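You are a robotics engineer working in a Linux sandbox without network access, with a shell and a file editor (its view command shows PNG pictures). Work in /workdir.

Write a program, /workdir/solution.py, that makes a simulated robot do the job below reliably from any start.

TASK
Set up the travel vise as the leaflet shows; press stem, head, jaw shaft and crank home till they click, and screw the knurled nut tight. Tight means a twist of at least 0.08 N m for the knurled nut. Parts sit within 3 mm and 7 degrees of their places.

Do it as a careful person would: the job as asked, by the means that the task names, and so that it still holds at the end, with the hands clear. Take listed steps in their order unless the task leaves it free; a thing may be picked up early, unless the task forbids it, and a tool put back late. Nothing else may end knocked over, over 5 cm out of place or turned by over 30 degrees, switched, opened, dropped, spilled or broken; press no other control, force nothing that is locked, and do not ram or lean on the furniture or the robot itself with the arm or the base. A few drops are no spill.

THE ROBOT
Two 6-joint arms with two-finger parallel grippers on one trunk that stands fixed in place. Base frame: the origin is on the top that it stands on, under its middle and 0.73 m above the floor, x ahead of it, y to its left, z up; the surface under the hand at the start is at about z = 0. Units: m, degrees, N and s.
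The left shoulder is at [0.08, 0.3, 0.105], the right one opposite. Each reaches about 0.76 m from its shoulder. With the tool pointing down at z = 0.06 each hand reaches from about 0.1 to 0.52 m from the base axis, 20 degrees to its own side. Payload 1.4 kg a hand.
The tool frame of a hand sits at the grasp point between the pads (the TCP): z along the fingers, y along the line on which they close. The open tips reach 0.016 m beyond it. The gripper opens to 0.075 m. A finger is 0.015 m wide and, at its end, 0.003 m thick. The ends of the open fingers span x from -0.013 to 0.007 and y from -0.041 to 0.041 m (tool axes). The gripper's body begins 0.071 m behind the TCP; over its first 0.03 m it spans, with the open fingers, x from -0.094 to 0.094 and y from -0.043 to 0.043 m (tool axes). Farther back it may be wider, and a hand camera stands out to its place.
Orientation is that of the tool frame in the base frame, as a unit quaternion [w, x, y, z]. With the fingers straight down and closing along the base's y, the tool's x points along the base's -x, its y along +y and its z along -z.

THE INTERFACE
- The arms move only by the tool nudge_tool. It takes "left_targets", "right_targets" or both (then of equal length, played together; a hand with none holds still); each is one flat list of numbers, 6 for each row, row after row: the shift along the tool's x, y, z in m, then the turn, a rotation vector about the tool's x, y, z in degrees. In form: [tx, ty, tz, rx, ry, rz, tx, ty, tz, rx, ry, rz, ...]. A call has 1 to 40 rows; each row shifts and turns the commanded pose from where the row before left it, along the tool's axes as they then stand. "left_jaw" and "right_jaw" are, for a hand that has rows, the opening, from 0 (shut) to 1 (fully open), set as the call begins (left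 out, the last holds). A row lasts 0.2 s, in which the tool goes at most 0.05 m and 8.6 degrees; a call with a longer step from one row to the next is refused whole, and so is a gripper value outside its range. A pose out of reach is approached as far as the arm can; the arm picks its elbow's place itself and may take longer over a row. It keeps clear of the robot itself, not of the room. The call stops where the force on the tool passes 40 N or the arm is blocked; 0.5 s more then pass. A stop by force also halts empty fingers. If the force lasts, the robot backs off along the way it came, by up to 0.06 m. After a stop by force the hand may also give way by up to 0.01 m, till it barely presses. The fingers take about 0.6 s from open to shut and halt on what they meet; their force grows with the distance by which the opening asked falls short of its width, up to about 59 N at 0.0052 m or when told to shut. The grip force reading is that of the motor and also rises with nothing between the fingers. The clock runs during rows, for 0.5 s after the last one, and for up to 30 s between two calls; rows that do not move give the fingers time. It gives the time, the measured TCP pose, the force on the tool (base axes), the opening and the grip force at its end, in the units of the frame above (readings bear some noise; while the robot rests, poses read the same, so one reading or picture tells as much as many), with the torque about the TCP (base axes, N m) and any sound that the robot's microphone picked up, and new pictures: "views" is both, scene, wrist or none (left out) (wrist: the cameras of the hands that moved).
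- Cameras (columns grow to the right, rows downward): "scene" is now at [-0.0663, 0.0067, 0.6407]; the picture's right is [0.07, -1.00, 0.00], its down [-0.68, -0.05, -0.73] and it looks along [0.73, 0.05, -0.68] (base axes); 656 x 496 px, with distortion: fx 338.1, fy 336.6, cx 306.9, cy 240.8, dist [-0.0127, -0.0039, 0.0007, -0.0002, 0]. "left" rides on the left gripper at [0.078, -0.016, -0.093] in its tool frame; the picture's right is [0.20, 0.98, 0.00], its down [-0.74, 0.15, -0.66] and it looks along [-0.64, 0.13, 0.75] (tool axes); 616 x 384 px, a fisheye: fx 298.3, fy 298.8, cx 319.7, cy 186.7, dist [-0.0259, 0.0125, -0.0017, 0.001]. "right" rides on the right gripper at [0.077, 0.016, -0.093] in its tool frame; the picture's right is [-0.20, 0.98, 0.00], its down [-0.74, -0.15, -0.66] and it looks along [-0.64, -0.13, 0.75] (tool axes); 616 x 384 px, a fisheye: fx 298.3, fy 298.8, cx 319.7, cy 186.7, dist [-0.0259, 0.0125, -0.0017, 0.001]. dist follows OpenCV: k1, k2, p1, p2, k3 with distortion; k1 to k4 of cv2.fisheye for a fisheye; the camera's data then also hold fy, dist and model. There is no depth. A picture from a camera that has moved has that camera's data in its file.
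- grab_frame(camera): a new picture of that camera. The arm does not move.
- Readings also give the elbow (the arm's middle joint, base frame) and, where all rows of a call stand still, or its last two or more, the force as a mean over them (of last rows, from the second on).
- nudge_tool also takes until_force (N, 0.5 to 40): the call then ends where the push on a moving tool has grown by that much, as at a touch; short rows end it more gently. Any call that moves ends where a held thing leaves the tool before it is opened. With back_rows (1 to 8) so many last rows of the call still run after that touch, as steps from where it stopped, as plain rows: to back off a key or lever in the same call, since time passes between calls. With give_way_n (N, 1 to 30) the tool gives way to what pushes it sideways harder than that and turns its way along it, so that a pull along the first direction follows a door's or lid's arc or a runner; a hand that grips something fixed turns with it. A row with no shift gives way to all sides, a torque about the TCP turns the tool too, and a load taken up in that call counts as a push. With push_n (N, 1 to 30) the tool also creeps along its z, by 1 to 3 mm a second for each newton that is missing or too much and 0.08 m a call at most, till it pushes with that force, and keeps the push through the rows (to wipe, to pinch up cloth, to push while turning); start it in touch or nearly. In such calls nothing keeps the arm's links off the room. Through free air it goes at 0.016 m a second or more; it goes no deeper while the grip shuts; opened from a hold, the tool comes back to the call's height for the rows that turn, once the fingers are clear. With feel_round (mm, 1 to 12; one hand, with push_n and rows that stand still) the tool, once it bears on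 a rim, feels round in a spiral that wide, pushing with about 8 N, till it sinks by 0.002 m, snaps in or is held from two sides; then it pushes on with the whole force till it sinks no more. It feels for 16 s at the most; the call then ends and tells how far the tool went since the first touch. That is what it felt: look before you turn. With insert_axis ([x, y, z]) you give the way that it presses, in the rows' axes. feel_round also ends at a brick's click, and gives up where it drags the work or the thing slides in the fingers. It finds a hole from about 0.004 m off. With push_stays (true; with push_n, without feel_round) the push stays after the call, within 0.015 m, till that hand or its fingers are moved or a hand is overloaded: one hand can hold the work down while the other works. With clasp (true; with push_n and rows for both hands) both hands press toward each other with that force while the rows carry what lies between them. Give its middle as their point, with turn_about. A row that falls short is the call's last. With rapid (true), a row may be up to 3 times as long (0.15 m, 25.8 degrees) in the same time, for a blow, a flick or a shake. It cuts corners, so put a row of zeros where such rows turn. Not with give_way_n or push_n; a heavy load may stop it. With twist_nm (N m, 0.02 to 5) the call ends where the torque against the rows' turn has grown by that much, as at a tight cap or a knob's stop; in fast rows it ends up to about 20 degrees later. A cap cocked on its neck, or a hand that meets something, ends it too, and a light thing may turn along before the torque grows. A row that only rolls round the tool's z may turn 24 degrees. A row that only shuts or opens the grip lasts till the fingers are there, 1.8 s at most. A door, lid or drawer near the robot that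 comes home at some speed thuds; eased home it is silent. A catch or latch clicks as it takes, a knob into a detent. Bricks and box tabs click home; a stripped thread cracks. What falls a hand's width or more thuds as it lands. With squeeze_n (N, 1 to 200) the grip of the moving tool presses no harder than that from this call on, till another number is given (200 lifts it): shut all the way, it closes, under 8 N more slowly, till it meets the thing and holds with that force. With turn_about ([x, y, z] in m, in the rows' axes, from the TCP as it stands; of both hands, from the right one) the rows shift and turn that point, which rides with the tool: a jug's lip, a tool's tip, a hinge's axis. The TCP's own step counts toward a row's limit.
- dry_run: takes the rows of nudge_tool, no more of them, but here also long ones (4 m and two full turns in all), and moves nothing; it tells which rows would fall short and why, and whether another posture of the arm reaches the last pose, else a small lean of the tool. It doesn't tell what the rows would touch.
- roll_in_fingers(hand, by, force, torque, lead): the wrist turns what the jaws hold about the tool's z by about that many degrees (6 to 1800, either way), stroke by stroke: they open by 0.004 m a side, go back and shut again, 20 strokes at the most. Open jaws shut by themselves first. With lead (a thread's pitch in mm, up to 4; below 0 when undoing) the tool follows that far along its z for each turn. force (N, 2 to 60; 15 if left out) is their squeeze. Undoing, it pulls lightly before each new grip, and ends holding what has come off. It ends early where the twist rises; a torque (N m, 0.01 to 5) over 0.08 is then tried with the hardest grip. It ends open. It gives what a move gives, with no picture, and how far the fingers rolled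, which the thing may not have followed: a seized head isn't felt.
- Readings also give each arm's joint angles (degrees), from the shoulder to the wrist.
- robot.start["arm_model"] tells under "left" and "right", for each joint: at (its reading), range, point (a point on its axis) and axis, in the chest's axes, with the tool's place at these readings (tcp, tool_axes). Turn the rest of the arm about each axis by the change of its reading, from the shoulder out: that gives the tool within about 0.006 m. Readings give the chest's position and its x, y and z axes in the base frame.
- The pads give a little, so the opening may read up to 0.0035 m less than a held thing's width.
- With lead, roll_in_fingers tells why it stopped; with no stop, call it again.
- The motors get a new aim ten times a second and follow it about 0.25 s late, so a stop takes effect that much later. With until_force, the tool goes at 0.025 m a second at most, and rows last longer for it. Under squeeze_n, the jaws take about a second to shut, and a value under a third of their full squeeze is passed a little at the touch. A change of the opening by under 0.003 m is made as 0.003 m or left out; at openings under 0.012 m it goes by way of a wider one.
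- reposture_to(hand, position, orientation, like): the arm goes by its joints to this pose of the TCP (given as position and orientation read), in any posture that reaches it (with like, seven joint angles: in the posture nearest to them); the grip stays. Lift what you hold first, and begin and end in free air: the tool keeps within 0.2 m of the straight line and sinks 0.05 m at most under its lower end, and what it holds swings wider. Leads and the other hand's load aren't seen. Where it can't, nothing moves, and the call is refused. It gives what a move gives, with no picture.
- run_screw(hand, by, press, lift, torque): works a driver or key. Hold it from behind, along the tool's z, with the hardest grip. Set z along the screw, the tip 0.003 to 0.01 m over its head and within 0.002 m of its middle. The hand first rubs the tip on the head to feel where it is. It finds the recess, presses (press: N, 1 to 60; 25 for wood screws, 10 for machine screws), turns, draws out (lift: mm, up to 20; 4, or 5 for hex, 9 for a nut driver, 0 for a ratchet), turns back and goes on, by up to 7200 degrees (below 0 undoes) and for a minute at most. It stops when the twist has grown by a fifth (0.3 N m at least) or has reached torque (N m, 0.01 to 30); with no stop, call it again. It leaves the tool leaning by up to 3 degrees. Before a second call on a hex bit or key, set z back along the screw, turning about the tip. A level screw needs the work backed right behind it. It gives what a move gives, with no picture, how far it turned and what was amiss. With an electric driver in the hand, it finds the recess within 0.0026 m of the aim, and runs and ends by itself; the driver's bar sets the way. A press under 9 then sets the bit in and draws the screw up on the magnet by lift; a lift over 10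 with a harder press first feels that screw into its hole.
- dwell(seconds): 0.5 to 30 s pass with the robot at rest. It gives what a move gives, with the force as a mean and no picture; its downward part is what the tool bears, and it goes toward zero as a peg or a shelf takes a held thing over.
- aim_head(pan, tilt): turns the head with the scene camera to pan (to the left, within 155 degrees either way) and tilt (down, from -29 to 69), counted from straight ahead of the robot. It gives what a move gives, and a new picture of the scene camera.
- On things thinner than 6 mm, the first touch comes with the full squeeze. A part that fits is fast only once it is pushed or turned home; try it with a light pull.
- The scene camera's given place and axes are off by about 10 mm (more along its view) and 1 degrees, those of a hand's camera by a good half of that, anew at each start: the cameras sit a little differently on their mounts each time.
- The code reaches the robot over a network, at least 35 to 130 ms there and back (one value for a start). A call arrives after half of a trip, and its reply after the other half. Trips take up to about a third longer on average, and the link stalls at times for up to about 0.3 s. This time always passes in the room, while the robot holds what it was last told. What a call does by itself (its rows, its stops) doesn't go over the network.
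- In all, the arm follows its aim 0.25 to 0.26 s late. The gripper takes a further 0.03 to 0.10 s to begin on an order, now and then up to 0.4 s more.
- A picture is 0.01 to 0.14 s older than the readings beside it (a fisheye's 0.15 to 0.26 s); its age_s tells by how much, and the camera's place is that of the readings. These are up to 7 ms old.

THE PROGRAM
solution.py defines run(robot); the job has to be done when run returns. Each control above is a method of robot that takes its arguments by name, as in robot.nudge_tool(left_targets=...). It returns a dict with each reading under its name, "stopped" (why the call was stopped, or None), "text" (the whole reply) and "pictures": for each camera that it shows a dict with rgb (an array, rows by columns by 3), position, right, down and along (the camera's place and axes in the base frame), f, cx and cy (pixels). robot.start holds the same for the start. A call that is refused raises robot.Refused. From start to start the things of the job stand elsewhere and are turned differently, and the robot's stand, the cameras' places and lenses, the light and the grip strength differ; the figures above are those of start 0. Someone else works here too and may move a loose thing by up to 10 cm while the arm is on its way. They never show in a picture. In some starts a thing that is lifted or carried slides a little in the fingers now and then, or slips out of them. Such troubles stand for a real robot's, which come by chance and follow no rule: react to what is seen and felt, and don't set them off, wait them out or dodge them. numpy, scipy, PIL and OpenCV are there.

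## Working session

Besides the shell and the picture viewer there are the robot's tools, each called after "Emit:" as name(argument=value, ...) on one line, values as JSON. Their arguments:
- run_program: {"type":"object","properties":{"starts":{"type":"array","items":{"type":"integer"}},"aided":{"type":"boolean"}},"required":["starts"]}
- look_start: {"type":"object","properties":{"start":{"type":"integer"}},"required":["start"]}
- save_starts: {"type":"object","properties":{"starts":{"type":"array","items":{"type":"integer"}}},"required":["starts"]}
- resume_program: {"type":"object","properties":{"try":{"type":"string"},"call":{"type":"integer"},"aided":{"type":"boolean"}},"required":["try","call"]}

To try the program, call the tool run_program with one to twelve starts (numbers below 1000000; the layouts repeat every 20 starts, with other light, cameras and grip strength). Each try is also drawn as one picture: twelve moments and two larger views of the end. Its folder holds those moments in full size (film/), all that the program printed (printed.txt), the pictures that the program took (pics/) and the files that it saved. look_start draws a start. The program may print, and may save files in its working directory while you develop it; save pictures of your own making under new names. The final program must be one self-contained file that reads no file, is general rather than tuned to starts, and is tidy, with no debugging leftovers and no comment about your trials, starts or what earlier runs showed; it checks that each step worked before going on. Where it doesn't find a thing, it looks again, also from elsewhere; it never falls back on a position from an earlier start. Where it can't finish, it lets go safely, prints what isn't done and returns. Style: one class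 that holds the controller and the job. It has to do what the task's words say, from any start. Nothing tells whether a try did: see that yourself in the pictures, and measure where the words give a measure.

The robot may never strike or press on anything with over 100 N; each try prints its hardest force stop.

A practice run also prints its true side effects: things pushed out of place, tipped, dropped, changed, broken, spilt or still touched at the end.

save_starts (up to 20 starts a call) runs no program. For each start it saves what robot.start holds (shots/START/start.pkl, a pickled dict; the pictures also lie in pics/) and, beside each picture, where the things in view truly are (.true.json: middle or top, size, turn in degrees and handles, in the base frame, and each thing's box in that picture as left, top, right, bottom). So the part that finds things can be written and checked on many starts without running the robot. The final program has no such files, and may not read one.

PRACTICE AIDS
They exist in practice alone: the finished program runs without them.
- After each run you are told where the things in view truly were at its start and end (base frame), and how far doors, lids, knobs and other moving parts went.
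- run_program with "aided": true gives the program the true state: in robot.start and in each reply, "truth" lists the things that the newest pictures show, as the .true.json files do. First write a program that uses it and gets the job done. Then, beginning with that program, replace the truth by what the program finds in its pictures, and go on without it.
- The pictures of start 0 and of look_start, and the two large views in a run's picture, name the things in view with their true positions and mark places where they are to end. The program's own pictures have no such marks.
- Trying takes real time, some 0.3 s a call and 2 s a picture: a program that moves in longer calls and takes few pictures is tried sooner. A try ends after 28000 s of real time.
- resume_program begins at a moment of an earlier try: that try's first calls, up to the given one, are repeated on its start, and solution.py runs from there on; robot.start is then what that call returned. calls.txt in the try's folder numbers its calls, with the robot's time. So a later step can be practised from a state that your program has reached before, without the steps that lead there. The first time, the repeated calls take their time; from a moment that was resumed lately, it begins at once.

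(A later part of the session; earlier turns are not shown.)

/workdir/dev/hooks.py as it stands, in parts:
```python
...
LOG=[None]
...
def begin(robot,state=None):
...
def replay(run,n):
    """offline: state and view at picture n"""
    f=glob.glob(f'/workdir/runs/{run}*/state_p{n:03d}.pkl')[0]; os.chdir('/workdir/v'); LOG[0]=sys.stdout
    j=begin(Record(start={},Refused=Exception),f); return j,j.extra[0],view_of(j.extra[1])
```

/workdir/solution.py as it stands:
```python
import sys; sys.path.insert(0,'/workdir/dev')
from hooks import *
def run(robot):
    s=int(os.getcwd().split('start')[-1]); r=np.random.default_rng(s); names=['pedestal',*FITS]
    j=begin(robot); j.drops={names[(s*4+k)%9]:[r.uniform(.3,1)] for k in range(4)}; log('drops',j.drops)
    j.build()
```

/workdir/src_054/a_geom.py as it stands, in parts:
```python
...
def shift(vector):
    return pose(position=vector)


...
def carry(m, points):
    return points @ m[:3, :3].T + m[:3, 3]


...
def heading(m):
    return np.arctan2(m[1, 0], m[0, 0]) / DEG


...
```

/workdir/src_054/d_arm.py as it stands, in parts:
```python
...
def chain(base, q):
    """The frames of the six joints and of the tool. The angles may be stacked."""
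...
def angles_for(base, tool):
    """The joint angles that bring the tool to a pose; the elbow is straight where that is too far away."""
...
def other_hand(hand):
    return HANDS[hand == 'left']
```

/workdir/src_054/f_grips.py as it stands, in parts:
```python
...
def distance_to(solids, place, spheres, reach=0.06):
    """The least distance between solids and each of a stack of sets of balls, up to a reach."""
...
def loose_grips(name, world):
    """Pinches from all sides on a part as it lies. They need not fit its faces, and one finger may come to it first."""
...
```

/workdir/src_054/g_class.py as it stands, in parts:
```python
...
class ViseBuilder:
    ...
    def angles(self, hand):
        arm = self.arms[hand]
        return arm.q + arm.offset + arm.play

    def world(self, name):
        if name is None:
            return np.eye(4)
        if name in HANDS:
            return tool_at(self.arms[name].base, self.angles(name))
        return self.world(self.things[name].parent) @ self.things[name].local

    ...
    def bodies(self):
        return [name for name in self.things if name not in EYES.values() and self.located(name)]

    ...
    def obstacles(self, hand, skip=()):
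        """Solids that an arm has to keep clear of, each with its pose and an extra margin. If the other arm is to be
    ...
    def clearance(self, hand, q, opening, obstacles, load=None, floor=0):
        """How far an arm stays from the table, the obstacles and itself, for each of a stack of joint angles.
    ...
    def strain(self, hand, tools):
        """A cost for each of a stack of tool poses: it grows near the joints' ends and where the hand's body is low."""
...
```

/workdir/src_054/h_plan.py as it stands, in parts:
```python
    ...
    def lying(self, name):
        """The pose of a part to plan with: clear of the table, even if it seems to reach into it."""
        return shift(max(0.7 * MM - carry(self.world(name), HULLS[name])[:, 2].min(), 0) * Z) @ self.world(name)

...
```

```bash
cd /workdir && ls runs/054_start49/state_t* | tr '\n' ' '; echo; cat dev/t37.py; echo ----; cat dev/hooks.py
```

```text
runs/054_start49/state_t78.pkl runs/054_start49/state_t98.pkl 
from hooks import *
os.chdir('/workdir/v'); LOG[0]=sys.stdout
run,tag,n=sys.argv[1:]
j=begin(Record(start={},Refused=Exception),f'/workdir/runs/{run}/state_{tag}.pkl')
W=j.world(n); print(np.round(W[:3,3]*1000),W[2,:3],heading(W),j.things[n].rough)
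first=j.handling(n,W[None]); g=GRIPS[n]
for h,hand in enumerate(HANDS):
    for k in np.argsort(first.costs[0,h])[:5]:
        if first.costs[0,h,k]==np.inf: continue
        T=first.tool(0,k); q=angles_for(j.arms[hand].base,T); ob=j.obstacles(hand,(n,other_hand(hand)))+j.clutter; own=j.clearance(hand,q[None],g.widths[k]+.012,[],floor=1)[0]
        print(hand,k,first.costs[0,h,k].round(1),np.round(q/DEG),j.passable(n,hand,g,k,T,LIFT*Z),round(own*1000),[(i,round(c*1000)) for i,o in enumerate(ob) if (c:=j.clearance(hand,q[None],g.widths[k]+.012,[o],floor=1)[0])<min(.004,own)],len(ob)-len(j.clutter))
print([(b,np.round(j.world(b)[:2,3]*1000).tolist()) for b in j.bodies()]); print([np.round(c[0][0].middle[:2]*1000).tolist() for c in j.clutter]); j.plan(n)
----
"""dev wrappers: logging, overlays, checkpoints"""
exec(open("/workdir/dev/env.py").read())
import os
def fmt(t): return np.round(np.asarray(t)*np.r_[[57.3]*3,[1000]*3],1).tolist()
LOG=[None]
def log(*a):
    if LOG[0] is None: LOG[0]=open('log.txt','a')
    print(*a,file=LOG[0],flush=True)
class Spy:
    def __init__(s,r,n=0): s.r=r; s.n=n; s.start=r.start; s.Refused=r.Refused; s.truth=r.start.get('truth'); s.t=0
    def __getattr__(s,k):
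        f=getattr(s.r,k)
        def g(**kw):
            rep=f(**kw)
            if k!='dry_run' or True: s.n+=1
            if rep.get('truth') and rep.get('pictures'): s.truth=rep['truth']
            s.t=rep.get('t',s.t); s.last=rep
            extra=[l for l in rep['text'].split('\n') if any(w in l.lower() for w in('sound','click','thud','reach','stopp','slip','roll','crack','heard','left the'))]
            if extra or rep.get('stopped'): log('   #',s.n,k,rep.get('stopped'),' | '.join(extra)[:400])
            return rep
        return g
class Dev(ViseBuilder):
    npic=0
    def picture(s,c):
        v=super().picture(c); v.n=s.robot.n; s.dump(f'p{v.n:03d}',(c,s.robot.last['pictures'][c])); return v
    def absorb(s,name,eye,fit):
        s.fits=getattr(s,'fits',{}); tw=to_twist(inverse(s.world(name))@s.world(eye)@fit.place); s.fits[name]=f"{name[:4]} {quality(fit)*100:.0f}"; b=inverse(s.world(eye))@s.world(name)@shift(s.shape(name).middle if name not in HANDS else 0*X)
        super().absorb(name,eye,fit); g=gap(b,inverse(s.world(eye))@s.world(name)@shift(s.shape(name).middle if name not in HANDS else 0*X))
        if g[0]>.0005 or g[1]>.7: s.fits[name]+=f' d{g[0]*1000:.1f},{g[1]:.1f}'
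    def snap(s,view,camera,tag=''):
        im=cv2.resize(gam(view.rgb[...,::-1],.8),None,fx=2,fy=2,interpolation=cv2.INTER_CUBIC); back=inverse(s.world(EYES[camera]))
        for n in s.bodies():
            o=outline(view,s.shape(n),back@s.world(n),s.screens(camera,n)); st=getattr(view,'seen',{}).get(n)
            for p in o.pixels: cv2.circle(im,tuple(np.rint((p*2+.5)*16).astype(int)),10,{True:(0,255,0),False:(0,0,255),None:(255,0,255)}[st],-1,cv2.LINE_AA,4)
        if view.fisheye: im=im[::-1,::-1]
        cv2.imwrite(f'o{s.robot.n:03d}_{camera}{tag}.jpg',im)
    def look(s,camera,*a,**k):
        s.fits={}; t=time.time(); v=super().look(camera,*a,**k)
        log(' look',s.robot.n,camera[0],'; '.join(s.fits.values()),'MISS' if False in v.seen.values() else '',[n for n,x in v.seen.items() if x is False] or ''); s.snap(v,camera); return v
    def spot(s,view,camera,name,*a,**k):
        s.fits={}; t=time.time(); r=super().spot(view,camera,name,*a,**k)
        log(' spot',s.robot.n,camera,name,r,s.fits.get(name),s.versus(name),f'{time.time()-t:.1f}s')
        if name=='nut' or camera!='scene': s.snap(view,camera,'s')
        return r
    def perches(s,name,*a):
        t=time.time(); r=super().perches(name,*a); log(' perches',s.robot.n,name,[np.round(carry(w,MODELS[name].middle)*1000).tolist() for w in r],f'{time.time()-t:.0f}s'); return r
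    def find_perched(s,name,*a):
        r=super().find_perched(name,*a); log('PERCH',s.robot.n,name,r,s.versus(name),np.round(s.world(name)[2,:3],2) if name in s.things else ''); return r
    def orient_nut(s):
        b=s.world('nut')[:3,2]; super().orient_nut(); log('ORIENT',s.robot.n,np.round(b,1),np.round(s.world('nut')[:3,2],1),s.versus('nut'))
    def versus(s,name):
        if name not in s.things: return ''
        W=s.world(name); c=carry(W,MODELS[name].middle)*1000; out=f'at {np.round(c,1).tolist()} yaw {heading(W):.1f}'
        for t in s.robot.truth or []:
            if t['name']==TRUE.get(name): out+=f" err {np.round(c-np.array(t['centre'])*1000,1).tolist()} tyaw {t['yaw']} tilt {t['tilt']}"
        return out
    def route(s,hand,goal,*o):
        t=time.time(); p=super().route(hand,goal,*o)
        if p is None and o[-1] or time.time()-t>2: log(' route',hand,p and len(p),f'{time.time()-t:.1f}s')
        return p
    def report(s,name,seat,depth,tag=''):
        d=s.depth(name,seat); f=FITS[name]; a=s.offset(name,seat); a=a[np.abs(f.way)<.5]; r=to_twist(inverse(s.world(f.parent)@seat)@s.world(name))[:3]/DEG
        log(f'  {s.robot.n} {tag} at {d*1000:.1f} side {np.round(a*1000,1).tolist()} rot {np.round(r,1).tolist()}')
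    trace=None
    def push(s,hand,tool,force,*a):
        super().push(hand,tool,force,*a)
        if s.trace: s.trace.append(f'{s.depth(*s.trace[0])*1000:.1f}'+(f'/{np.linalg.norm(force):.0f}N' if np.linalg.norm(force)>.4 else ''))
    def traced(s,f,name,seat,*a):
        s.trace=[(name,seat)]
        try: return f(name,seat,*a)
        finally:
            t=s.trace[1:]; s.trace=None; s.report(name,seat,0,f.__name__+' '+' '.join(t if len(t)<14 or f.__name__=='press' else t[:3]+['..']+t[-9:]))
    def feed(s,*a): return s.traced(super().feed,*a)
    def seek(s,*a): return s.traced(super().seek,*a)
    def press(s,*a): return s.traced(super().press,*a)
    def plan(s,name,*a):
        t=time.time(); m=super().plan(name,*a)
        if m is None: log('PLAN',name,'NONE'); return m
        T=s.world(name)@GRIPS[name].poses[m.grip]
        log('PLAN',name,m.hand,'grip',m.grip,'seat',m.seat,f'cost {m.cost:.1f} open {m.opening*1000:.0f} q',np.round(angles_for(s.arms[m.hand].base,T)/DEG).tolist(),'->',np.round(angles_for(s.arms[m.hand].base,m.place@GRIPS[name].poses[m.grip])/DEG).tolist(),np.round(m.place[:3,3]*1000).tolist(),np.round(m.place[2,:3],2),f'{time.time()-t:.1f}s'); return m
    def set_jaw(s,hand,o,**k):
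        n=s.held(hand); super().set_jaw(hand,o,**k)
        if o==0 and not getattr(s,'quiet',0): log(' jaw',s.robot.n,hand,f'{o*1000:.0f} -> {s.arms[hand].opening*1000:.1f}',s.now[hand+'_grasp_force'])
    def settle(s,hand,tool,*a,**k):
        n=s.robot.n; super().settle(hand,tool,*a,**k); m=to_twist(inverse(tool)@s.world(hand))
        if np.linalg.norm(m[3:])>0.002: log(' settle',n,s.robot.n,fmt(m))
    def dump(s,tag,extra=None):
        d={k:v for k,v in s.__dict__.items() if k!='robot'}; d['now']={k:v for k,v in s.now.items() if k!='pictures'}; d['extra']=extra
        for a in s.arms.values(): a.lens=Record(**{k:getattr(a.lens,k) for k in('focal','centre','dist','fisheye','size')}) if s.robot.n>2 else a.lens
        pickle.dump((s.robot.n,d),open(f'state_{tag}.pkl','wb'))
    def save(s,tag):
        s.dump(tag); log('== checkpoint',tag,'call',s.robot.n,'t',s.robot.t,'offs',[np.round(a.offset/DEG,1).tolist() for a in s.arms.values()])
    def swing(s,seat,angle,depth,force=0):
        T=super().swing(seat,angle,depth,force); a=s.arms[s.things['nut'].parent]; tw=to_twist(inverse(tool_at(a.base,a.q))@tool_at(a.base,a.aim))[:3]
        s.__dict__.setdefault('sw',[]).append((angle,T,-(tool_at(a.base,a.q)[:3,:3]@tw)[2]/DEG,s.depth('nut',seat)*1000)); return T
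    def start_thread(s,seat):
        s.sw=[]; r=super().start_thread(seat); log('  thread',r,' '.join(f'{a}:{d:.1f}' for a,T,L,d in s.sw)); return r
    def screw(s,seat):
        s.sw=[]; s.quiet=True
        try: return super().screw(seat)
        finally:
            s.quiet=False; w=np.array(s.sw+[(0,0,0,0)]); pickle.dump(w,open('screw.pkl','wb')); w=w[:-1]; f=w[w[:,0]>w[:,0].min()] if len(w) else w
            if len(f): log(f'  screw {len(f)} steps range {w[:,0].min()}..{w[:,0].max()} T {np.median(f[:,1]):.3f}+-{f[:-7,1].std():.3f} first {np.round(f[:8,1]*100)} last {np.round(f[-9:,1]*100)} L {np.median(f[:,2]):.2f}+-{f[:-7,2].std():.2f} {np.round(f[-9:,2],1)}')
    def leave(s,name,depth):
        r=super().leave(name,depth); s.report(name,FITS[name].seats[0],0,f'left {r}'); return r
    def insert(s,name,seat):
        s.save(name+'held'); return super().insert(name,seat)
    drops={}
    def follow(s,hand,path,opening):
        n=s.held(hand)
        if s.drops.get(n):
            f=s.drops[n].pop(0); k=min(int(f*(len(path)-1)),len(path)-2); t=f*(len(path)-1)-k
            super().follow(hand,path[:k+1]+[path[k]+t*(path[k+1]-path[k])],opening); log('TROUBLE forced drop',n,np.round(s.world(n)[:3,3]*1000))
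            s.drive({hand:[s.arms[hand].aim,s.arms[hand].aim]},**{hand+'_jaw':1.0}); s.set_jaw(hand,0); raise RuntimeError('dropped')
        if n:
            z=max(tool_at(s.arms[hand].base,np.linspace(a,b,10))[:,2,3].max() for a,b in zip(path,path[1:]))
            if z>.2: log(' high',n,f'{z*1000:.0f}',len(path))
        super().follow(hand,path,opening)
    def attempt(s,action,*a,**k):
        def act(*a):
            try: return action(*a)
            except Exception as e:
                import traceback; log('TROUBLE',s.robot.n,e if isinstance(e,RuntimeError) else 'BUG '+repr(e)+str(traceback.extract_tb(e.__traceback__)[-1].line),' < '.join(f.name for f in traceback.extract_tb(e.__traceback__)[:0:-1])); s.save(f't{s.robot.n}'); raise
        r=super().attempt(act,*a,**k); n=a[0] if a else action.__name__
        log('STEP',n,r,s.versus(n if a else 'pedestal'))
        if r: 
            s.done.append(n) if a else s.done.append('pedestal') if n=='set_pedestal' else 0
            s.save(n); s.done.pop() if a or n=='set_pedestal' else 0
        return r
    def recover(s):
        try: super().recover()
        except Exception as e:
            import traceback; log('TROUBLE in recover',s.robot.n,e if isinstance(e,RuntimeError) else 'BUG '+repr(e)+str(traceback.extract_tb(e.__traceback__)[-1].line),' < '.join(f.name for f in traceback.extract_tb(e.__traceback__)[:0:-1])); raise
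    def go_on(s):
        for name in ('pedestal',*FITS):
            if name in s.done: continue
            if not (s.attempt(s.mount,name) if name in FITS else s.attempt(s.set_pedestal)): break
            s.done.append(name)
        s.attempt(s.clear_hands,tries=3)
def begin(robot,state=None):
    if state is None: return Dev(Spy(robot))
    n,d=pickle.load(open(state,'rb')); j=Dev.__new__(Dev); j.__dict__.update(d); j.robot=Spy(robot,n)
    for k,v in dict(last_places={},staged={n:[] for n in LOOKS},helper=None,steady_aim=None,move=None,clicked=set(),penalties={n:np.zeros((2,len(g.poses))) for n,g in GRIPS.items()}).items(): j.__dict__.setdefault(k,v)
    if any(p.shape[1]!=len(GRIPS[n].poses) for n,p in j.penalties.items()): j.penalties={n:np.zeros((2,len(g.poses))) for n,g in GRIPS.items()}; j.move=None
    for t in j.things.values(): t.__dict__.setdefault('laid',True)
    for h,a in j.arms.items():
        a.__dict__.setdefault('trail',[])
        if not hasattr(a,'lens'): a.lens=view_of(pickle.load(open('/workdir/shots/0/start.pkl','rb'))['pictures'][h])
    return j

def replay(run,n):
    """offline: state and view at picture n"""
    f=glob.glob(f'/workdir/runs/{run}*/state_p{n:03d}.pkl')[0]; os.chdir('/workdir/v'); LOG[0]=sys.stdout
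    j=begin(Record(start={},Refused=Exception),f); return j,j.extra[0],view_of(j.extra[1])
```

```bash
cd /workdir && grep -n "trouble\|PLAN\|DROP" runs/054_start49/log.txt | head -40; tail -5 runs/054_start49/printed.txt
```

```text
15:PLAN rest NONE
22:PLAN rest right grip 16 seat None cost 3.2 open 46 q [-5.0, 1.0, 128.0, 40.0, 72.0, -60.0] -> [45.0, 32.0, 87.0, 56.0, 109.0, 74.0] [365.0, -18.0, 0.0] [0. 0. 1.] 1.2s
30:PLAN pedestal left grip 9 seat 0 cost 0.0 open 42 q [-27.0, 10.0, 115.0, 53.0, 80.0, -80.0] -> [-73.0, 27.0, 93.0, 61.0, 100.0, 93.0] [185.0, -60.0, 0.0] [0. 0. 1.] 0.0s
58:PLAN pedestal NONE
61:PLAN pedestal NONE
64:PLAN pedestal NONE
67:PLAN pedestal NONE
70:PLAN pedestal NONE
73:PLAN pedestal NONE
76:PLAN pedestal NONE
79:PLAN pedestal NONE
82:PLAN pedestal NONE
trouble: the pedestal lies where no hand can get at it
trouble: the pedestal lies where no hand can get at it
trouble: the pedestal lies where no hand can get at it
trouble: the pedestal lies where no hand can get at it
not done: pedestal, stem, sleeve, rest, screen, head, shaft, crank, nut
```

```bash
cd /workdir && sed -n 28,64p runs/054_start49/log.txt | cut -c1-260; cd dev && python t37.py 054_start49 t98 pedestal; ls ../runs/054_start49/o*.jpg | tail -8
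```

```text
 look 62 l   
 spot 62 left pedestal True pede 89 d13.6,2.1 at [293.5, 174.6, 16.0] yaw 143.7 err [-7.5, -3.4, -0.0] tyaw 144.0 tilt 0 0.7s
PLAN pedestal left grip 9 seat 0 cost 0.0 open 42 q [-27.0, 10.0, 115.0, 53.0, 80.0, -80.0] -> [-73.0, 27.0, 93.0, 61.0, 100.0, 93.0] [185.0, -60.0, 0.0] [0. 0. 1.] 0.0s
 look 66 l pede 79 d2.5,0.5  
 look 69 l pede 75 d1.0,0.3  
 jaw 72 left 0 -> 30.7 54.7
 look 74 l pede 66 d2.2,2.8  
TROUBLE forced drop pedestal [237.  28.  74.]
 jaw 78 left 0 -> 0.0 42.4
TROUBLE 78 dropped follow < travel < put < set_pedestal
== checkpoint t78 call 78 t 127.3 offs [[-0.2, 0.1, -0.0, 2.0, -0.5, -0.5], [0.3, 0.0, -0.2, 0.9, 0.3, -4.9]]
 spot 81 scene pedestal True pede 86 d2.6,9.1 at [287.9, 30.5, 18.2] yaw -0.0 err [4.9, -1.5, -18.8] tyaw 1.0 tilt 17 0.5s
 look 83 l   
 spot 83 left pedestal False None at [287.9, 30.5, 18.2] yaw -0.0 err [4.9, -1.5, -18.8] tyaw 1.0 tilt 17 1.2s
 spot 83 left pedestal False None at [287.9, 30.5, 18.2] yaw -0.0 err [4.9, -1.5, -18.8] tyaw 1.0 tilt 17 0.6s
 look 85 l   
 spot 85 left pedestal False None at [287.9, 30.5, 18.2] yaw -0.0 err [4.9, -1.5, -18.8] tyaw 1.0 tilt 17 1.0s
 spot 85 left pedestal False None at [287.9, 30.5, 18.2] yaw -0.0 err [4.9, -1.5, -18.8] tyaw 1.0 tilt 17 0.6s
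 spot 86 scene pedestal False None  2.6s
 look 88 l   
 spot 88 left pedestal False None  0.6s
 look 90 l   
 spot 90 left pedestal False None  0.5s
 look 92 l   
 perches 92 pedestal [] 3s
 look 94 l   
 perches 94 pedestal [[281.0, 24.0, 17.0], [281.0, 24.0, 17.0], [281.0, 24.0, 17.0], [274.0, 29.0, 41.0], [277.0, 29.0, 40.0]] 26s
 look 96 l   
 look 98 l pede 88 d2.0,1.4  
PERCH 98 pedestal True at [281.2, 25.0, 16.6] yaw -178.9 err [-1.8, -7.0, -20.4] tyaw 1.0 tilt 17 [-0.23 -0.19 -0.95]
PLAN pedestal NONE
TROUBLE 98 the pedestal lies where no hand can get at it plan_haul < haul < fetch < set_pedestal
== checkpoint t98 call 98 t 183.3 offs [[-0.2, 0.1, -0.0, 2.1, -0.4, -0.3], [0.3, 0.0, -0.2, 0.9, 0.3, -4.9]]
PLAN pedestal NONE
TROUBLE 98 the pedestal lies where no hand can get at it plan_haul < haul < fetch < set_pedestal
== checkpoint t98 call 98 t 183.3 offs [[-0.2, 0.1, -0.0, 2.1, -0.4, -0.3], [0.3, 0.0, -0.2, 0.9, 0.3, -4.9]]
PLAN pedestal NONE
[312.  29.  40.] [-0.23 -0.19 -0.95] -178.91070986083466 False
[('leaflet 0', [537.0, 535.0]), ('leaflet 1', [530.0, -16.0]), ('screen', [508.0, -397.0]), ('rest', [365.0, -19.0]), ('cradle', [299.0, -21.0]), ('shaft', [299.0, -21.0]), ('holder', [475.0, 168.0]), ('stem', [475.0, 168.0]), ('head', [490.0, 236.0]), ('crank', [479.0, 107.0]), ('sleeve', [402.0, 46.0]), ('nut', [384.0, -115.0]), ('pedestal', [312.0, 29.0])]
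[[294.0, 482.0], [310.0, 395.0], [315.0, 310.0], [344.0, 511.0], [390.0, 314.0], [400.0, 387.0], [470.0, 322.0], [479.0, 402.0]]
PLAN pedestal NONE
../runs/054_start49/o088_left.jpg
../runs/054_start49/o088_lefts.jpg
../runs/054_start49/o090_left.jpg
../runs/054_start49/o090_lefts.jpg
../runs/054_start49/o092_left.jpg
../runs/054_start49/o094_left.jpg
../runs/054_start49/o096_left.jpg
../runs/054_start49/o098_left.jpg
```

```bash
cd /workdir && cat dev/m.py; python dev/m.py 054_start49 83 94 96 98
```

```text
"""montage: m.py run n n n ... (overlay numbers)"""
import sys,glob,cv2,numpy as np
import os
if os.path.exists('/workdir/v/a.jpg'): os.remove('/workdir/v/a.jpg')
d=glob.glob(f'/workdir/runs/{sys.argv[1]}*')[0]; ims=[]
for n in sys.argv[2:]:
    f=sorted(glob.glob(f'{d}/o{int(n):03d}_*.jpg'))
    if not f: continue
    f=f[-1]; im=cv2.imread(f)
    if 'scene' in f: im=cv2.resize(im,(1016,768))[:,108:908]
    else: im=im[:,216:1016]
    im=cv2.resize(im,(600,576),interpolation=cv2.INTER_AREA); cv2.putText(im,n,(5,20),0,.7,(0,255,255),2); ims.append(im)
c=min(3,len(ims)) if len(ims)!=4 else 2
while len(ims)%c: ims.append(ims[0]*0)
cv2.imwrite('/workdir/v/a.jpg',np.vstack([np.hstack(ims[i:i+c]) for i in range(0,len(ims),c)]))
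```

View /workdir/v/a.jpg

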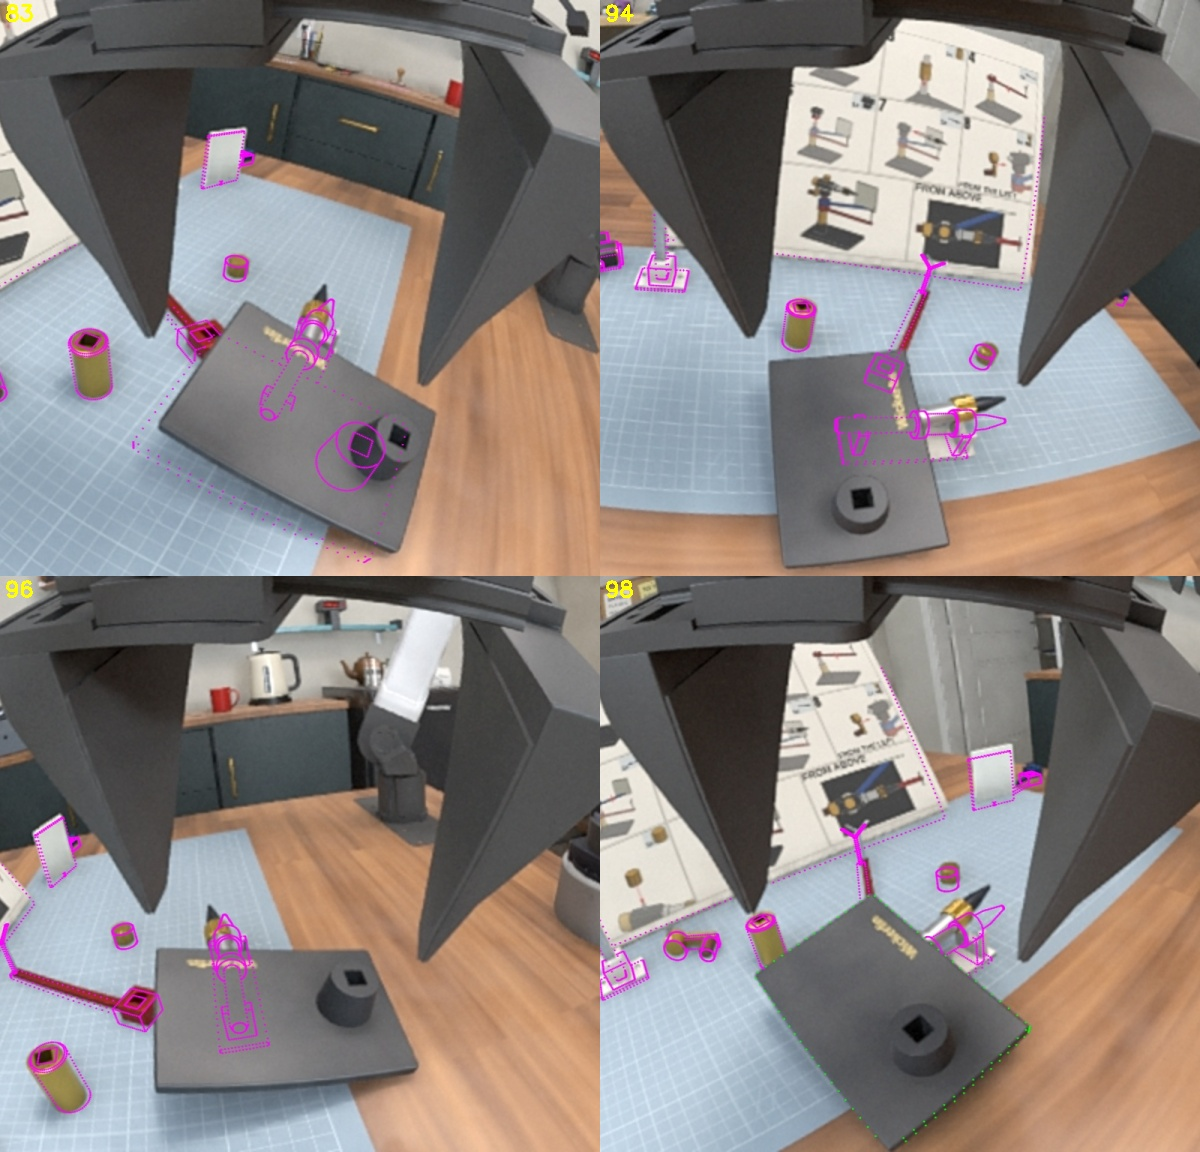

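```bash
cd /workdir && ls runs/054_start51/state_t* runs/054_start56/state_t* runs/054_start52/state_t* | tr '\n' ' '; grep -n "TROUBLE" runs/054_start56/log.txt | cut -c1-200 | head -30
cat > dev/t46.py <<'E'
"""why no haul grip: t46.py RUN TAG part"""
from hooks import *
from collections import Counter
os.chdir('/workdir/v'); LOG[0]=sys.stdout
run,tag,n=sys.argv[1:]
j=begin(Record(start={},Refused=Exception),f'/workdir/runs/{run}/state_{tag}.pkl')
W=j.lying(n); print(np.round(carry(W,MODELS[n].middle)*1000),np.round(W[2,:3],2),heading(W),j.things[n].rough)
g=loose_grips(n,W); tools=W@g.poses; print(len(tools))
for hand in HANDS:
    c=j.strain(hand,tools)+j.strain(hand,shift(LIFT*Z)@tools); ok=np.nonzero(np.isfinite(c))[0]; print(hand,len(ok),np.isfinite(j.strain(hand,tools)).sum())
    if not len(ok): continue
    names=[b for b in j.bodies() if b!=n]; ob=j.obstacles(hand,(n,other_hand(hand))); names+=['arm']*(len(ob)-len(names)-1)+['mast']
    q=angles_for(j.arms[hand].base,tools[ok])
    R=np.array([[j.clearance(hand,q[i:i+1],g.widths[k]+.012,[o],floor=1)[0] for o in ob] +[j.clearance(hand,q[i:i+1],g.widths[k]+.012,[])[0]] for i,k in enumerate(ok)]); names.append('self/floor')
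    for i in np.argsort(-R.min(1))[:6]:
        print('  ',ok[i],c[ok[i]].round(1),np.round(q[i]/DEG),np.round(tools[ok[i]][:3,2],2),[(names[m],round(R[i,m]*1000)) for m in range(len(names)) if R[i,m]<.004])
E
cd dev; python t46.py 054_start51 $(ls ../runs/054_start51/state_t* | tail -1 | sed 's/.*state_//;s/.pkl//') nut
```

```text
runs/054_start51/state_t565.pkl runs/054_start51/state_t593.pkl runs/054_start51/state_t65.pkl runs/054_start51/state_t807.pkl runs/054_start51/state_t969.pkl runs/054_start51/state_t988.pkl runs/054_start52/state_t1105.pkl runs/054_start52/state_t1233.pkl runs/054_start52/state_t132.pkl runs/054_start52/state_t1351.pkl runs/054_start52/state_t1469.pkl runs/054_start52/state_t1597.pkl runs/054_start52/state_t1711.pkl runs/054_start52/state_t1853.pkl runs/054_start52/state_t1981.pkl runs/054_start52/state_t2091.pkl runs/054_start52/state_t272.pkl runs/054_start52/state_t409.pkl runs/054_start52/state_t563.pkl runs/054_start52/state_t976.pkl runs/054_start56/state_t147.pkl runs/054_start56/state_t167.pkl runs/054_start56/state_t177.pkl runs/054_start56/state_t192.pkl runs/054_start56/state_t339.pkl runs/054_start56/state_t361.pkl runs/054_start56/state_t376.pkl runs/054_start56/state_t89.pkl 39:TROUBLE forced drop pedestal [350.  30.  54.]
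41:TROUBLE 89 dropped follow < travel < put < set_pedestal
64:TROUBLE forced drop stem [190. -58.  52.]
66:TROUBLE 147 dropped follow < travel < insert < insert < mount
77:TROUBLE 167 stopped in row 1 (right hand): the force on the tool passed its limit at 44 N (the readings are from after the stop) (hand on the robot's body); the commanded pose is now the measured o
83:TROUBLE 177 stopped in row 1 (right hand): the force on the tool passed its limit at 42 N (the readings are from after the stop) (hand on the robot's body); the commanded pose is now the measured o
90:TROUBLE 192 stopped in row 6 (right hand): the held thing left the tool; the commanded pose is now the measured one drive < glide < pick < fetch < mount
139:TROUBLE 339 stopped in row 6 (left hand): the held thing left the tool; the commanded pose is now the measured one drive < glide < pick < fetch < mount
151:TROUBLE forced drop sleeve [178. -58. 154.]
154:TROUBLE 361 dropped follow < travel < insert < insert < mount
166:TROUBLE 376 the sleeve lies where no hand can get at it plan_haul < haul < fetch < mount
169:TROUBLE 376 the sleeve lies where no hand can get at it plan_haul < haul < fetch < mount
172:TROUBLE 376 the sleeve lies where no hand can get at it plan_haul < haul < fetch < mount
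175:TROUBLE 376 the sleeve lies where no hand can get at it plan_haul < haul < fetch < mount
178:TROUBLE 376 the sleeve lies where no hand can get at it plan_haul < haul < fetch < mount
181:TROUBLE 376 the sleeve lies where no hand can get at it plan_haul < haul < fetch < mount
184:TROUBLE 376 the sleeve lies where no hand can get at it plan_haul < haul < fetch < mount
187:TROUBLE 376 the sleeve lies where no hand can get at it plan_haul < haul < fetch < mount
[151. -39.  19.] [-0.02 -0.01  1.  ] 3.3273015070071126 False
3240
left 1028 1071
   1695 0.0 [-87.  10. 120.  38.  80.  92.] [ 0.18 -0.2  -0.96] [('screen', -3), ('rest', -4), ('head', 1), ('stem', -1), ('pedestal', -4), ('sleeve', -2), ('crank', -4), ('mast', -5)]
   1697 0.0 [-87.  12. 118.  39.  80.  92.] [ 0.18 -0.2  -0.96] [('screen', 3), ('rest', 2), ('head', 2), ('pedestal', -1), ('sleeve', 0), ('crank', -6), ('mast', -4)]
   1696 0.0 [-87.   8. 123.  37.  80.  92.] [ 0.18 -0.2  -0.96] [('screen', -3), ('rest', -4), ('head', 2), ('stem', -1), ('pedestal', -4), ('sleeve', -2), ('crank', -6), ('mast', -5), ('self/floor', 3)]
   1693 0.0 [-87.  18. 109.  53.  80.  90.] [ 0.17  0.01 -0.98] [('screen', 0), ('rest', -1), ('head', 2), ('stem', -1), ('pedestal', -4), ('sleeve', -4), ('shaft', 0), ('crank', -6), ('mast', -4)]
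   1560 1.0 [-85.   6. 125.  34.  84. 109.] [ 0.12 -0.24 -0.96] [('screen', 1), ('rest', 1), ('stem', 3), ('pedestal', -3), ('sleeve', 2), ('crank', -8), ('mast', -4)]
   503 2.1 [ -57.    2.  140.   17.  114. -114.] [-0.17 -0.5  -0.85] [('head', -9), ('stem', -1), ('pedestal', -4), ('sleeve', -1), ('shaft', -3), ('crank', -8), ('self/floor', 3)]
right 1124 1160
   906 2.3 [ 83.  39.  87.  81. 107.  -9.] [ 0.24 -0.48 -0.85] [('pedestal', -3)]
   492 1.4 [70. 36. 88. 79. 94. 20.] [-0.07 -0.39 -0.92] [('screen', 1), ('rest', 1), ('stem', -1), ('pedestal', -4), ('sleeve', -3), ('crank', -3)]
   623 0.7 [70. 34. 90. 76. 88.  7.] [-0.15 -0.31 -0.94] [('stem', 1), ('pedestal', -4), ('sleeve', -1), ('shaft', 4), ('crank', -5)]
   488 0.6 [66. 33. 91. 75. 84. 17.] [-0.23 -0.26 -0.94] [('screen', 2), ('rest', -1), ('stem', -1), ('pedestal', -4), ('sleeve', -5), ('shaft', 3), ('crank', -5)]
   1032 0.5 [ 86.  26. 103.  65. 109. -22.] [ 0.3  -0.25 -0.92] [('pedestal', -3), ('crank', -5), ('mast', -5)]
   1033 0.4 [ 84.  26. 101.  66. 109. -24.] [ 0.3  -0.25 -0.92] [('head', -5), ('stem', 1), ('pedestal', -3), ('shaft', -2), ('crank', -5), ('mast', -3)]
```

```bash
cd /workdir && sed -n 64,92p runs/054_start56/log.txt | cut -c1-330; cd dev; python t46.py 054_start56 t376 sleeve; python m.py 054_start56 165 175 376
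```

```text
TROUBLE forced drop stem [190. -58.  52.]
 jaw 147 left 0 -> 0.0 43.6
TROUBLE 147 dropped follow < travel < insert < insert < mount
== checkpoint t147 call 147 t 224.1 offs [[-0.0, 0.1, -0.1, -1.5, 0.1, 0.4], [-1.0, 0.8, 0.1, 0.1, 1.7, 1.6]]
 look 151 r pede 91 d11.5,2.3  
 spot 153 scene stem True stem 87 d0.9,3.3 at [106.8, -58.0, 4.4] yaw 132.9 err [7.8, -1.0, -0.6] tyaw -40.0 tilt 90 0.4s
 look 155 r pede 88 d3.4,0.7  
 spot 155 right stem True stem 83 d7.0,3.0 at [100.8, -54.3, 5.0] yaw 178.9 err [1.8, 2.7, -0.0] tyaw -40.0 tilt 90 0.7s
PLAN stem right grip 552 seat 0 cost 5.3 open 26 q [121.0, -23.0, 159.0, 35.0, 119.0, -110.0] -> [33.0, -25.0, 139.0, 37.0, 34.0, -55.0] [182.0, -62.0, 11.0] [-0.01 -0.02  1.  ] 0.3s
 settle 157 160 [0.7, -0.1, 0.3, 0.7, -2.8, -1.2]
 look 161 r stem 94 d8.1,2.8; pede 92 d0.9,0.6  
 look 163 r stem 93 d1.3,0.7; pede 92  
   # 167 nudge_tool stopped in row 1 (right hand): the force on the tool passed its limit at 44 N (the readings are from after the stop) (hand on the robot's body); the commanded pose is now the measured one stopped in row 1 (right hand): the force on the tool passed its limit at 44 N (the readings are from after the stop) (hand
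TROUBLE 167 stopped in row 1 (right hand): the force on the tool passed its limit at 44 N (the readings are from after the stop) (hand on the robot's body); the commanded pose is now the measured one drive < glide < settle < settle < reach_for < pick < fetch < mount
== checkpoint t167 call 167 t 263.2 offs [[-0.4, -0.0, 0.0, -1.5, 0.2, 0.4], [-1.9, 0.6, 0.1, 1.1, 0.0, 1.2]]
PLAN stem right grip 552 seat 0 cost 7.3 open 22 q [121.0, -23.0, 161.0, 31.0, 119.0, -108.0] -> [33.0, -26.0, 140.0, 36.0, 34.0, -55.0] [181.0, -61.0, 11.0] [-0.02 -0.01  1.  ] 0.4s
 look 171 r stem 94 d2.8,1.1; pede 93 d0.9,0.4  
 look 174 r stem 93; pede 92  
   # 177 nudge_tool stopped in row 1 (right hand): the force on the tool passed its limit at 42 N (the readings are from after the stop) (hand on the robot's body); the commanded pose is now the measured one stopped in row 1 (right hand): the force on the tool passed its limit at 42 N (the readings are from after the stop) (hand
TROUBLE 177 stopped in row 1 (right hand): the force on the tool passed its limit at 42 N (the readings are from after the stop) (hand on the robot's body); the commanded pose is now the measured one drive < glide < settle < settle < reach_for < pick < fetch < mount
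== checkpoint t177 call 177 t 271.8 offs [[-0.5, -0.0, 0.0, -1.5, 0.2, 0.4], [-2.0, 0.5, 0.2, 1.1, -0.0, 1.0]]
PLAN stem right grip 527 seat 0 cost 5.2 open 22 q [104.0, -29.0, 157.0, 25.0, 122.0, 50.0] -> [23.0, -19.0, 146.0, 43.0, 39.0, 103.0] [180.0, -61.0, 11.0] [-0.03 -0.01  1.  ] 0.4s
 look 181 r stem 64 d5.3,0.5; pede 77 d2.9,0.8  
 look 183 r stem 62 d1.2,0.1; pede 75  
 jaw 191 right 0 -> 8.7 57.3
   # 192 nudge_tool stopped in row 6 (right hand): the held thing left the tool; the commanded pose is now the measured one stopped in row 6 (right hand): the held thing left the tool; the commanded pose is now the measured one
TROUBLE 192 stopped in row 6 (right hand): the held thing left the tool; the commanded pose is now the measured one drive < glide < pick < fetch < mount
== checkpoint t192 call 192 t 296.8 offs [[-0.6, -0.0, 0.0, -1.4, 0.2, 0.5], [-1.9, 0.5, 0.3, 1.0, -0.2, 1.5]]
 look 195 r pede 87 d1.8,0.3  
[ 77. -33.  13.] [-0.44 -0.9  -0.02] -103.75804625971142 False
3240
left 985 1034
   2470 2.1 [-76.  13. 114.  56. 122. 115.] [-0.52 -0.09 -0.85] [('mast', -6), ('self/floor', 2)]
   2608 2.0 [-80.  29.  93.  77. 117. 107.] [-0.49  0.2  -0.85] [('stem', -3), ('mast', -7), ('self/floor', 2)]
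   2469 2.1 [-77.  15. 112.  55. 122. 114.] [-0.52 -0.09 -0.85] [('pedestal', 2), ('stem', 2), ('mast', -9), ('self/floor', 2)]
   2471 1.9 [-77.  17. 109.  56. 122. 114.] [-0.52 -0.09 -0.85] [('pedestal', 2), ('stem', -8), ('mast', -9), ('self/floor', 2)]
   1012 0.5 [-81.  31.  89.  72.  88. -82.] [-0.    0.21 -0.98] [('stem', 0), ('mast', -10), ('self/floor', 1)]
   1011 0.4 [-80.  29.  92.  70.  88. -82.] [-0.    0.21 -0.98] [('stem', 1), ('mast', -10), ('self/floor', 1)]
right 1101 1135
   2324 1.6 [ 70.  -4. 136.  41.  51. -79.] [-0.56  0.31 -0.77] [('pedestal', 1), ('mast', 1), ('self/floor', 2)]
   2327 1.4 [ 69.   9. 123.  58.  49. -90.] [-0.65  0.12 -0.75] [('pedestal', -1), ('stem', -1), ('mast', -2), ('self/floor', 2)]
   2465 1.8 [ 69.  -8. 139.  39.  49. -90.] [-0.56  0.35 -0.75] [('pedestal', 0), ('mast', -2), ('self/floor', 2)]
   2192 1.4 [ 68.   0. 131.  45.  49. -71.] [-0.6   0.28 -0.75] [('mast', -3), ('self/floor', 2)]
   2330 1.7 [ 72. -17. 147.  26.  55. -67.] [-0.45  0.48 -0.75] [('pedestal', 1), ('mast', -3), ('self/floor', 2)]
   2322 1.6 [ 69.  -1. 133.  41.  50. -80.] [-0.56  0.31 -0.77] [('pedestal', 1), ('mast', -5), ('self/floor', 2)]
```

View /workdir/v/a.jpg

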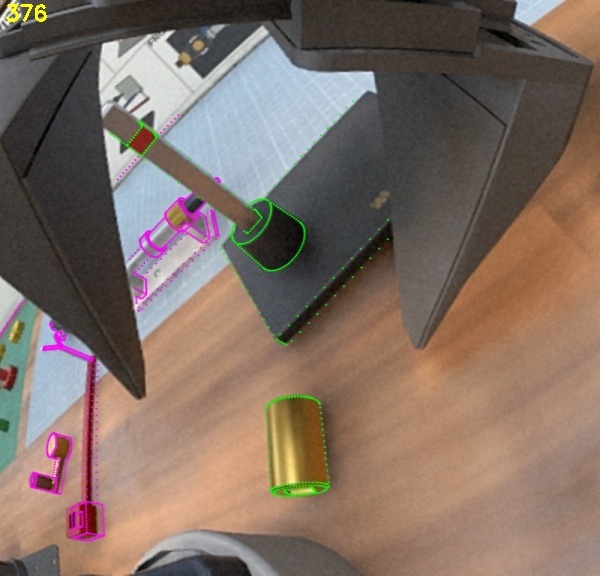

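```bash
cd /workdir && cat > dev/t47.py <<'E'
from hooks import *
os.chdir('/workdir/v'); LOG[0]=sys.stdout
for tag in('t167','t177'):
    j=begin(Record(start={},Refused=Exception),f'/workdir/runs/054_start56/state_{tag}.pkl')
    h='right'; q=j.angles(h); T=j.world(h); print(np.round(q/DEG),np.round(T[:3,3]*1000),np.round(T[:3,:3],2).T.tolist(),j.now[h+'_force'])
    fr=chain(j.arms[h].base,q)
    for k,solids in LINKS[h].items():
        for i,s in enumerate(solids):
            c=carry(fr[k],s.corners); sp=np.c_[c,np.zeros(len(c))]
            print(k,i,[round(distance_to([m],np.eye(4),sp,.2)*1000) for m in MAST],np.round(c.min(0)*1000),np.round(c.max(0)*1000))
    print(j.clearance(h,q[None],.026,[(MAST,np.eye(4),0)],floor=1),j.clearance(h,q[None],.026,[],floor=1))
E
cd dev; python t47.py; ls ../runs/054_start56/film ../runs/054_start56/*.png; grep -n "^16[0-9]\|^17[0-9]" ../runs/054_start56/calls.txt | cut -c1-200 | head -12
```

```text
[ 122.  -24.  160.   33.  120. -107.] [ 66. -86.  22.] [[0.6, 0.61, 0.52], [0.73, -0.68, -0.04], [0.33, 0.41, -0.85]] [0.1, -0.4, 2.0]
0 0 [195, 200] [   6. -354.    0.] [ 114. -246.  145.]
1 0 [200, 200] [  -3. -438.   89.] [ 167. -232.  394.]
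2 0 [200, 200] [  -5. -452.  261.] [ 184. -241.  441.]
2 1 [188, 109] [ -57. -326.  171.] [  93. -140.  352.]
3 0 [178, 64] [ -87. -243.  176.] [ 42. -96. 262.]
3 1 [107, 54] [ -91. -176.  118.] [ -2. -86. 199.]
6 0 [58, 42] [ -52. -210.   23.] [ 85. -74. 104.]
6 1 [85, 89] [ -54. -221.   58.] [  40. -121.  182.]
6 2 [96, 64] [  60. -122.  115.] [124. -57. 173.]
6 3 [111, 70] [  16. -168.  101.] [ 92. -92. 160.]
[0.02] [0.02]
[ 122.  -26.  160.   33.  119. -109.] [ 65. -86.  22.] [[0.6, 0.62, 0.51], [0.74, -0.67, -0.06], [0.31, 0.41, -0.86]] [0.7, 0.7, -0.8]
0 0 [195, 200] [   5. -354.    0.] [ 114. -245.  145.]
1 0 [200, 200] [  -3. -444.   89.] [ 170. -233.  392.]
2 0 [200, 200] [  -2. -458.  258.] [ 186. -247.  439.]
2 1 [190, 112] [ -54. -331.  172.] [  96. -143.  351.]
3 0 [182, 67] [ -83. -245.  177.] [ 46. -98. 265.]
3 1 [111, 55] [ -88. -177.  121.] [  2. -86. 203.]
6 0 [60, 43] [ -52. -211.   24.] [ 86. -75. 105.]
6 1 [87, 90] [ -51. -222.   59.] [  41. -122.  184.]
6 2 [96, 65] [  62. -122.  114.] [125. -57. 173.]
6 3 [112, 70] [  18. -168.  101.] [ 93. -92. 160.]
[0.02] [0.02]
../runs/054_start56/film.png

../runs/054_start56/film:
00_0s.png
01_38s.png
02_79s.png
03_105s.png
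04_134s.png
05_162s.png
06_226s.png
07_269s.png
08_323s.png
09_406s.png
10_528s.png
11_602s.png
160:160 258.1 s nudge_tool
161:161 258.1 s grab_frame
162:162 259.2 s nudge_tool
163:163 259.3 s grab_frame
164:164 260.7 s nudge_tool
165:165 261.5 s nudge_tool
166:166 262.2 s nudge_tool
167:167 263.2 s nudge_tool
168:168 265.2 s nudge_tool
169:169 265.9 s nudge_tool
170:170 266.6 s nudge_tool
171:171 266.7 s grab_frame
```

```bash
cd /workdir && python -c "
import cv2,numpy as np
a=cv2.imread('runs/054_start56/film/07_269s.png'); b=cv2.imread('runs/054_start56/film/06_226s.png'); print(a.shape)
cv2.imwrite('v/a.jpg',np.hstack([a,b]))"; cat dev/lastpic.py
```

```text
(400, 640, 3)
import cv2,glob,numpy as np,sys
ims=[]
for it in sys.argv[1:]:
    r,*n=it.split(':'); f=sorted(glob.glob(f'/workdir/runs/{r}/o{int(n[0]):03d}_*.jpg'))[0] if n else max((x for x in glob.glob(f'/workdir/runs/{r}/o*.jpg') if 'scene' not in x),key=lambda x:int(x.split('/o')[-1].split('_')[0]))
    im=cv2.resize(cv2.imread(f),(800,499),interpolation=cv2.INTER_AREA); cv2.putText(im,f'{r} {f.split("/")[-1]}',(5,20),0,.7,(0,255,255),2); ims.append(im)
if len(ims)%2: ims.append(ims[0]*0)
cv2.imwrite('/workdir/v/a.jpg',np.vstack([np.hstack(ims[i:i+2]) for i in range(0,len(ims),2)]))
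```

View /workdir/v/a.jpg

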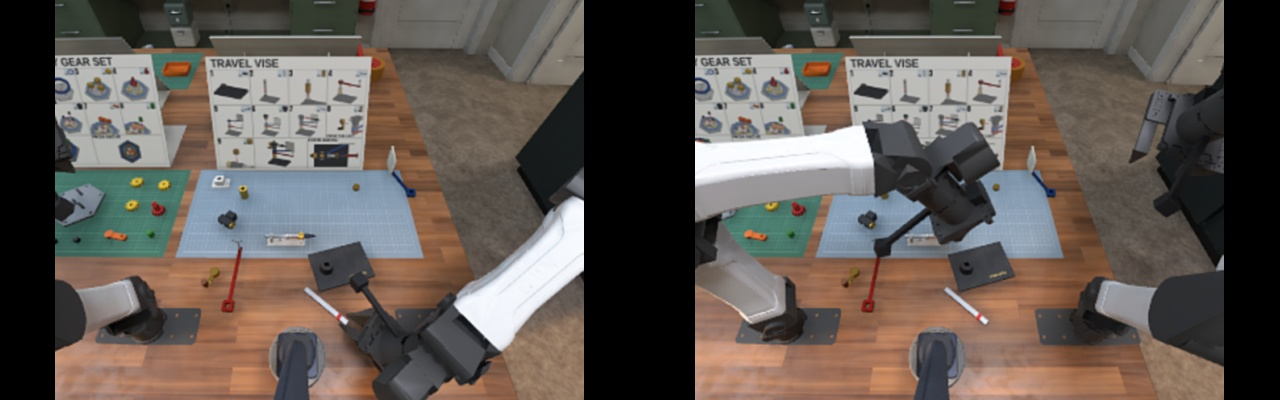

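```bash
cd /workdir && cat > dev/t47.py <<'E'
from hooks import *
j,c,v=replay('054_start56',163)
h='right'; T=j.world('stem')@GRIPS['stem'].poses[552]; q=angles_for(j.arms[h].base,T); print(np.round(q/DEG),np.round(T[:3,3]*1000))
fr=chain(j.arms[h].base,q)
for k,solids in LINKS[h].items():
    for i,s in enumerate(solids):
        c=carry(fr[k],s.corners); sp=np.c_[c,np.zeros(len(c))]
        if k>2: print(k,i,[round(distance_to([m],np.eye(4),sp,.2)*1000) for m in MAST],np.round(c[np.argsort(c[:,2])[:4]]*1000).tolist())
print(j.clearance(h,q[None],.026,[(MAST,np.eye(4),0)],floor=1),j.clearance(h,q[None],.026,[],floor=1))
for side in (1,-1):
    for s in FINGERS[side]:
        c=carry(T@shift(side*Y*.013),s.corners); sp=np.c_[c,np.zeros(len(c))]; print(side,[round(distance_to([m],np.eye(4),sp,.2)*1000) for m in MAST],np.round(c[np.argsort(c[:,2])[:1]]*1000).tolist())
E
cd dev; python t47.py; cat mk.py; sed -n 1,400p ../runs/054_start56/printed.txt | head -12
```

```text
[ 122.  -22.  160.   32.  120. -107.] [ 67. -86.  16.]
3 0 [171, 62] [[-27.0, -230.0, 172.0], [34.0, -191.0, 172.0], [-28.0, -93.0, 192.0], [-89.0, -131.0, 192.0]]
3 1 [100, 53] [[-64.0, -163.0, 112.0], [-10.0, -129.0, 112.0], [-38.0, -84.0, 122.0], [-92.0, -118.0, 122.0]]
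6 0 [52, 42] [[24.0, -200.0, 19.0], [-43.0, -137.0, 21.0], [15.0, -210.0, 42.0], [-52.0, -148.0, 44.0]]
6 1 [81, 89] [[2.0, -175.0, 53.0], [-16.0, -158.0, 54.0], [25.0, -176.0, 62.0], [-18.0, -136.0, 63.0]]
6 2 [90, 63] [[100.0, -104.0, 110.0], [74.0, -79.0, 111.0], [123.0, -80.0, 130.0], [97.0, -56.0, 130.0]]
6 3 [107, 68] [[46.0, -158.0, 96.0], [23.0, -136.0, 97.0], [39.0, -167.0, 115.0], [15.0, -145.0, 115.0]]
[0.02] [0.02]
1 [63, 75] [[82.0, -93.0, 1.0]]
1 [65, 78] [[62.0, -121.0, 10.0]]
1 [69, 87] [[20.0, -192.0, 21.0]]
-1 [31, 45] [[61.0, -73.0, 1.0]]
-1 [31, 44] [[37.0, -97.0, 11.0]]
-1 [39, 44] [[-19.0, -155.0, 22.0]]
"""mk.py RUN TAG step step ... : writes a dev driver that resumes from a checkpoint"""
import sys,glob,pickle
sys.path.insert(0,'/workdir/dev')
run,tag,*steps=sys.argv[1:]
f=glob.glob(f'/workdir/runs/{run}*/state_{tag}.pkl')[0]
body=''.join(f'        {s}\n' for s in steps)
open('/workdir/solution.py','w').write(f'''import sys; sys.path.insert(0,'/workdir/dev')
from hooks import *
def run(robot):
    j=begin(robot,'{f}')
    def ins(name):
        m=j.move; j.move=None; ViseBuilder.insert(j,name,FITS[name].seats[m.seat]); j.leave(name,0); j.done.append(name); log(j.versus(name)); j.save(name)
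    try:
{body}    except Exception:
        import traceback; log(traceback.format_exc())
''')
from hooks import *
print(f.split('/state')[0].replace('/workdir/',''),'call',pickle.load(open(f,'rb'))[0])
trouble: dropped
the pedestal is in place
trouble: dropped
trouble: stopped in row 1 (right hand): the force on the tool passed its limit at 44 N (the readings are from after the stop) (hand on the robot's body); the commanded pose is now the measured one
trouble: stopped in row 1 (right hand): the force on the tool passed its limit at 42 N (the readings are from after the stop) (hand on the robot's body); the commanded pose is now the measured one
trouble: stopped in row 6 (right hand): the held thing left the tool; the commanded pose is now the measured one
the stem is in place
trouble: stopped in row 6 (left hand): the held thing left the tool; the commanded pose is now the measured one
trouble: dropped
trouble: the sleeve lies where no hand can get at it
trouble: the sleeve lies where no hand can get at it
trouble: the sleeve lies where no hand can get at it
```

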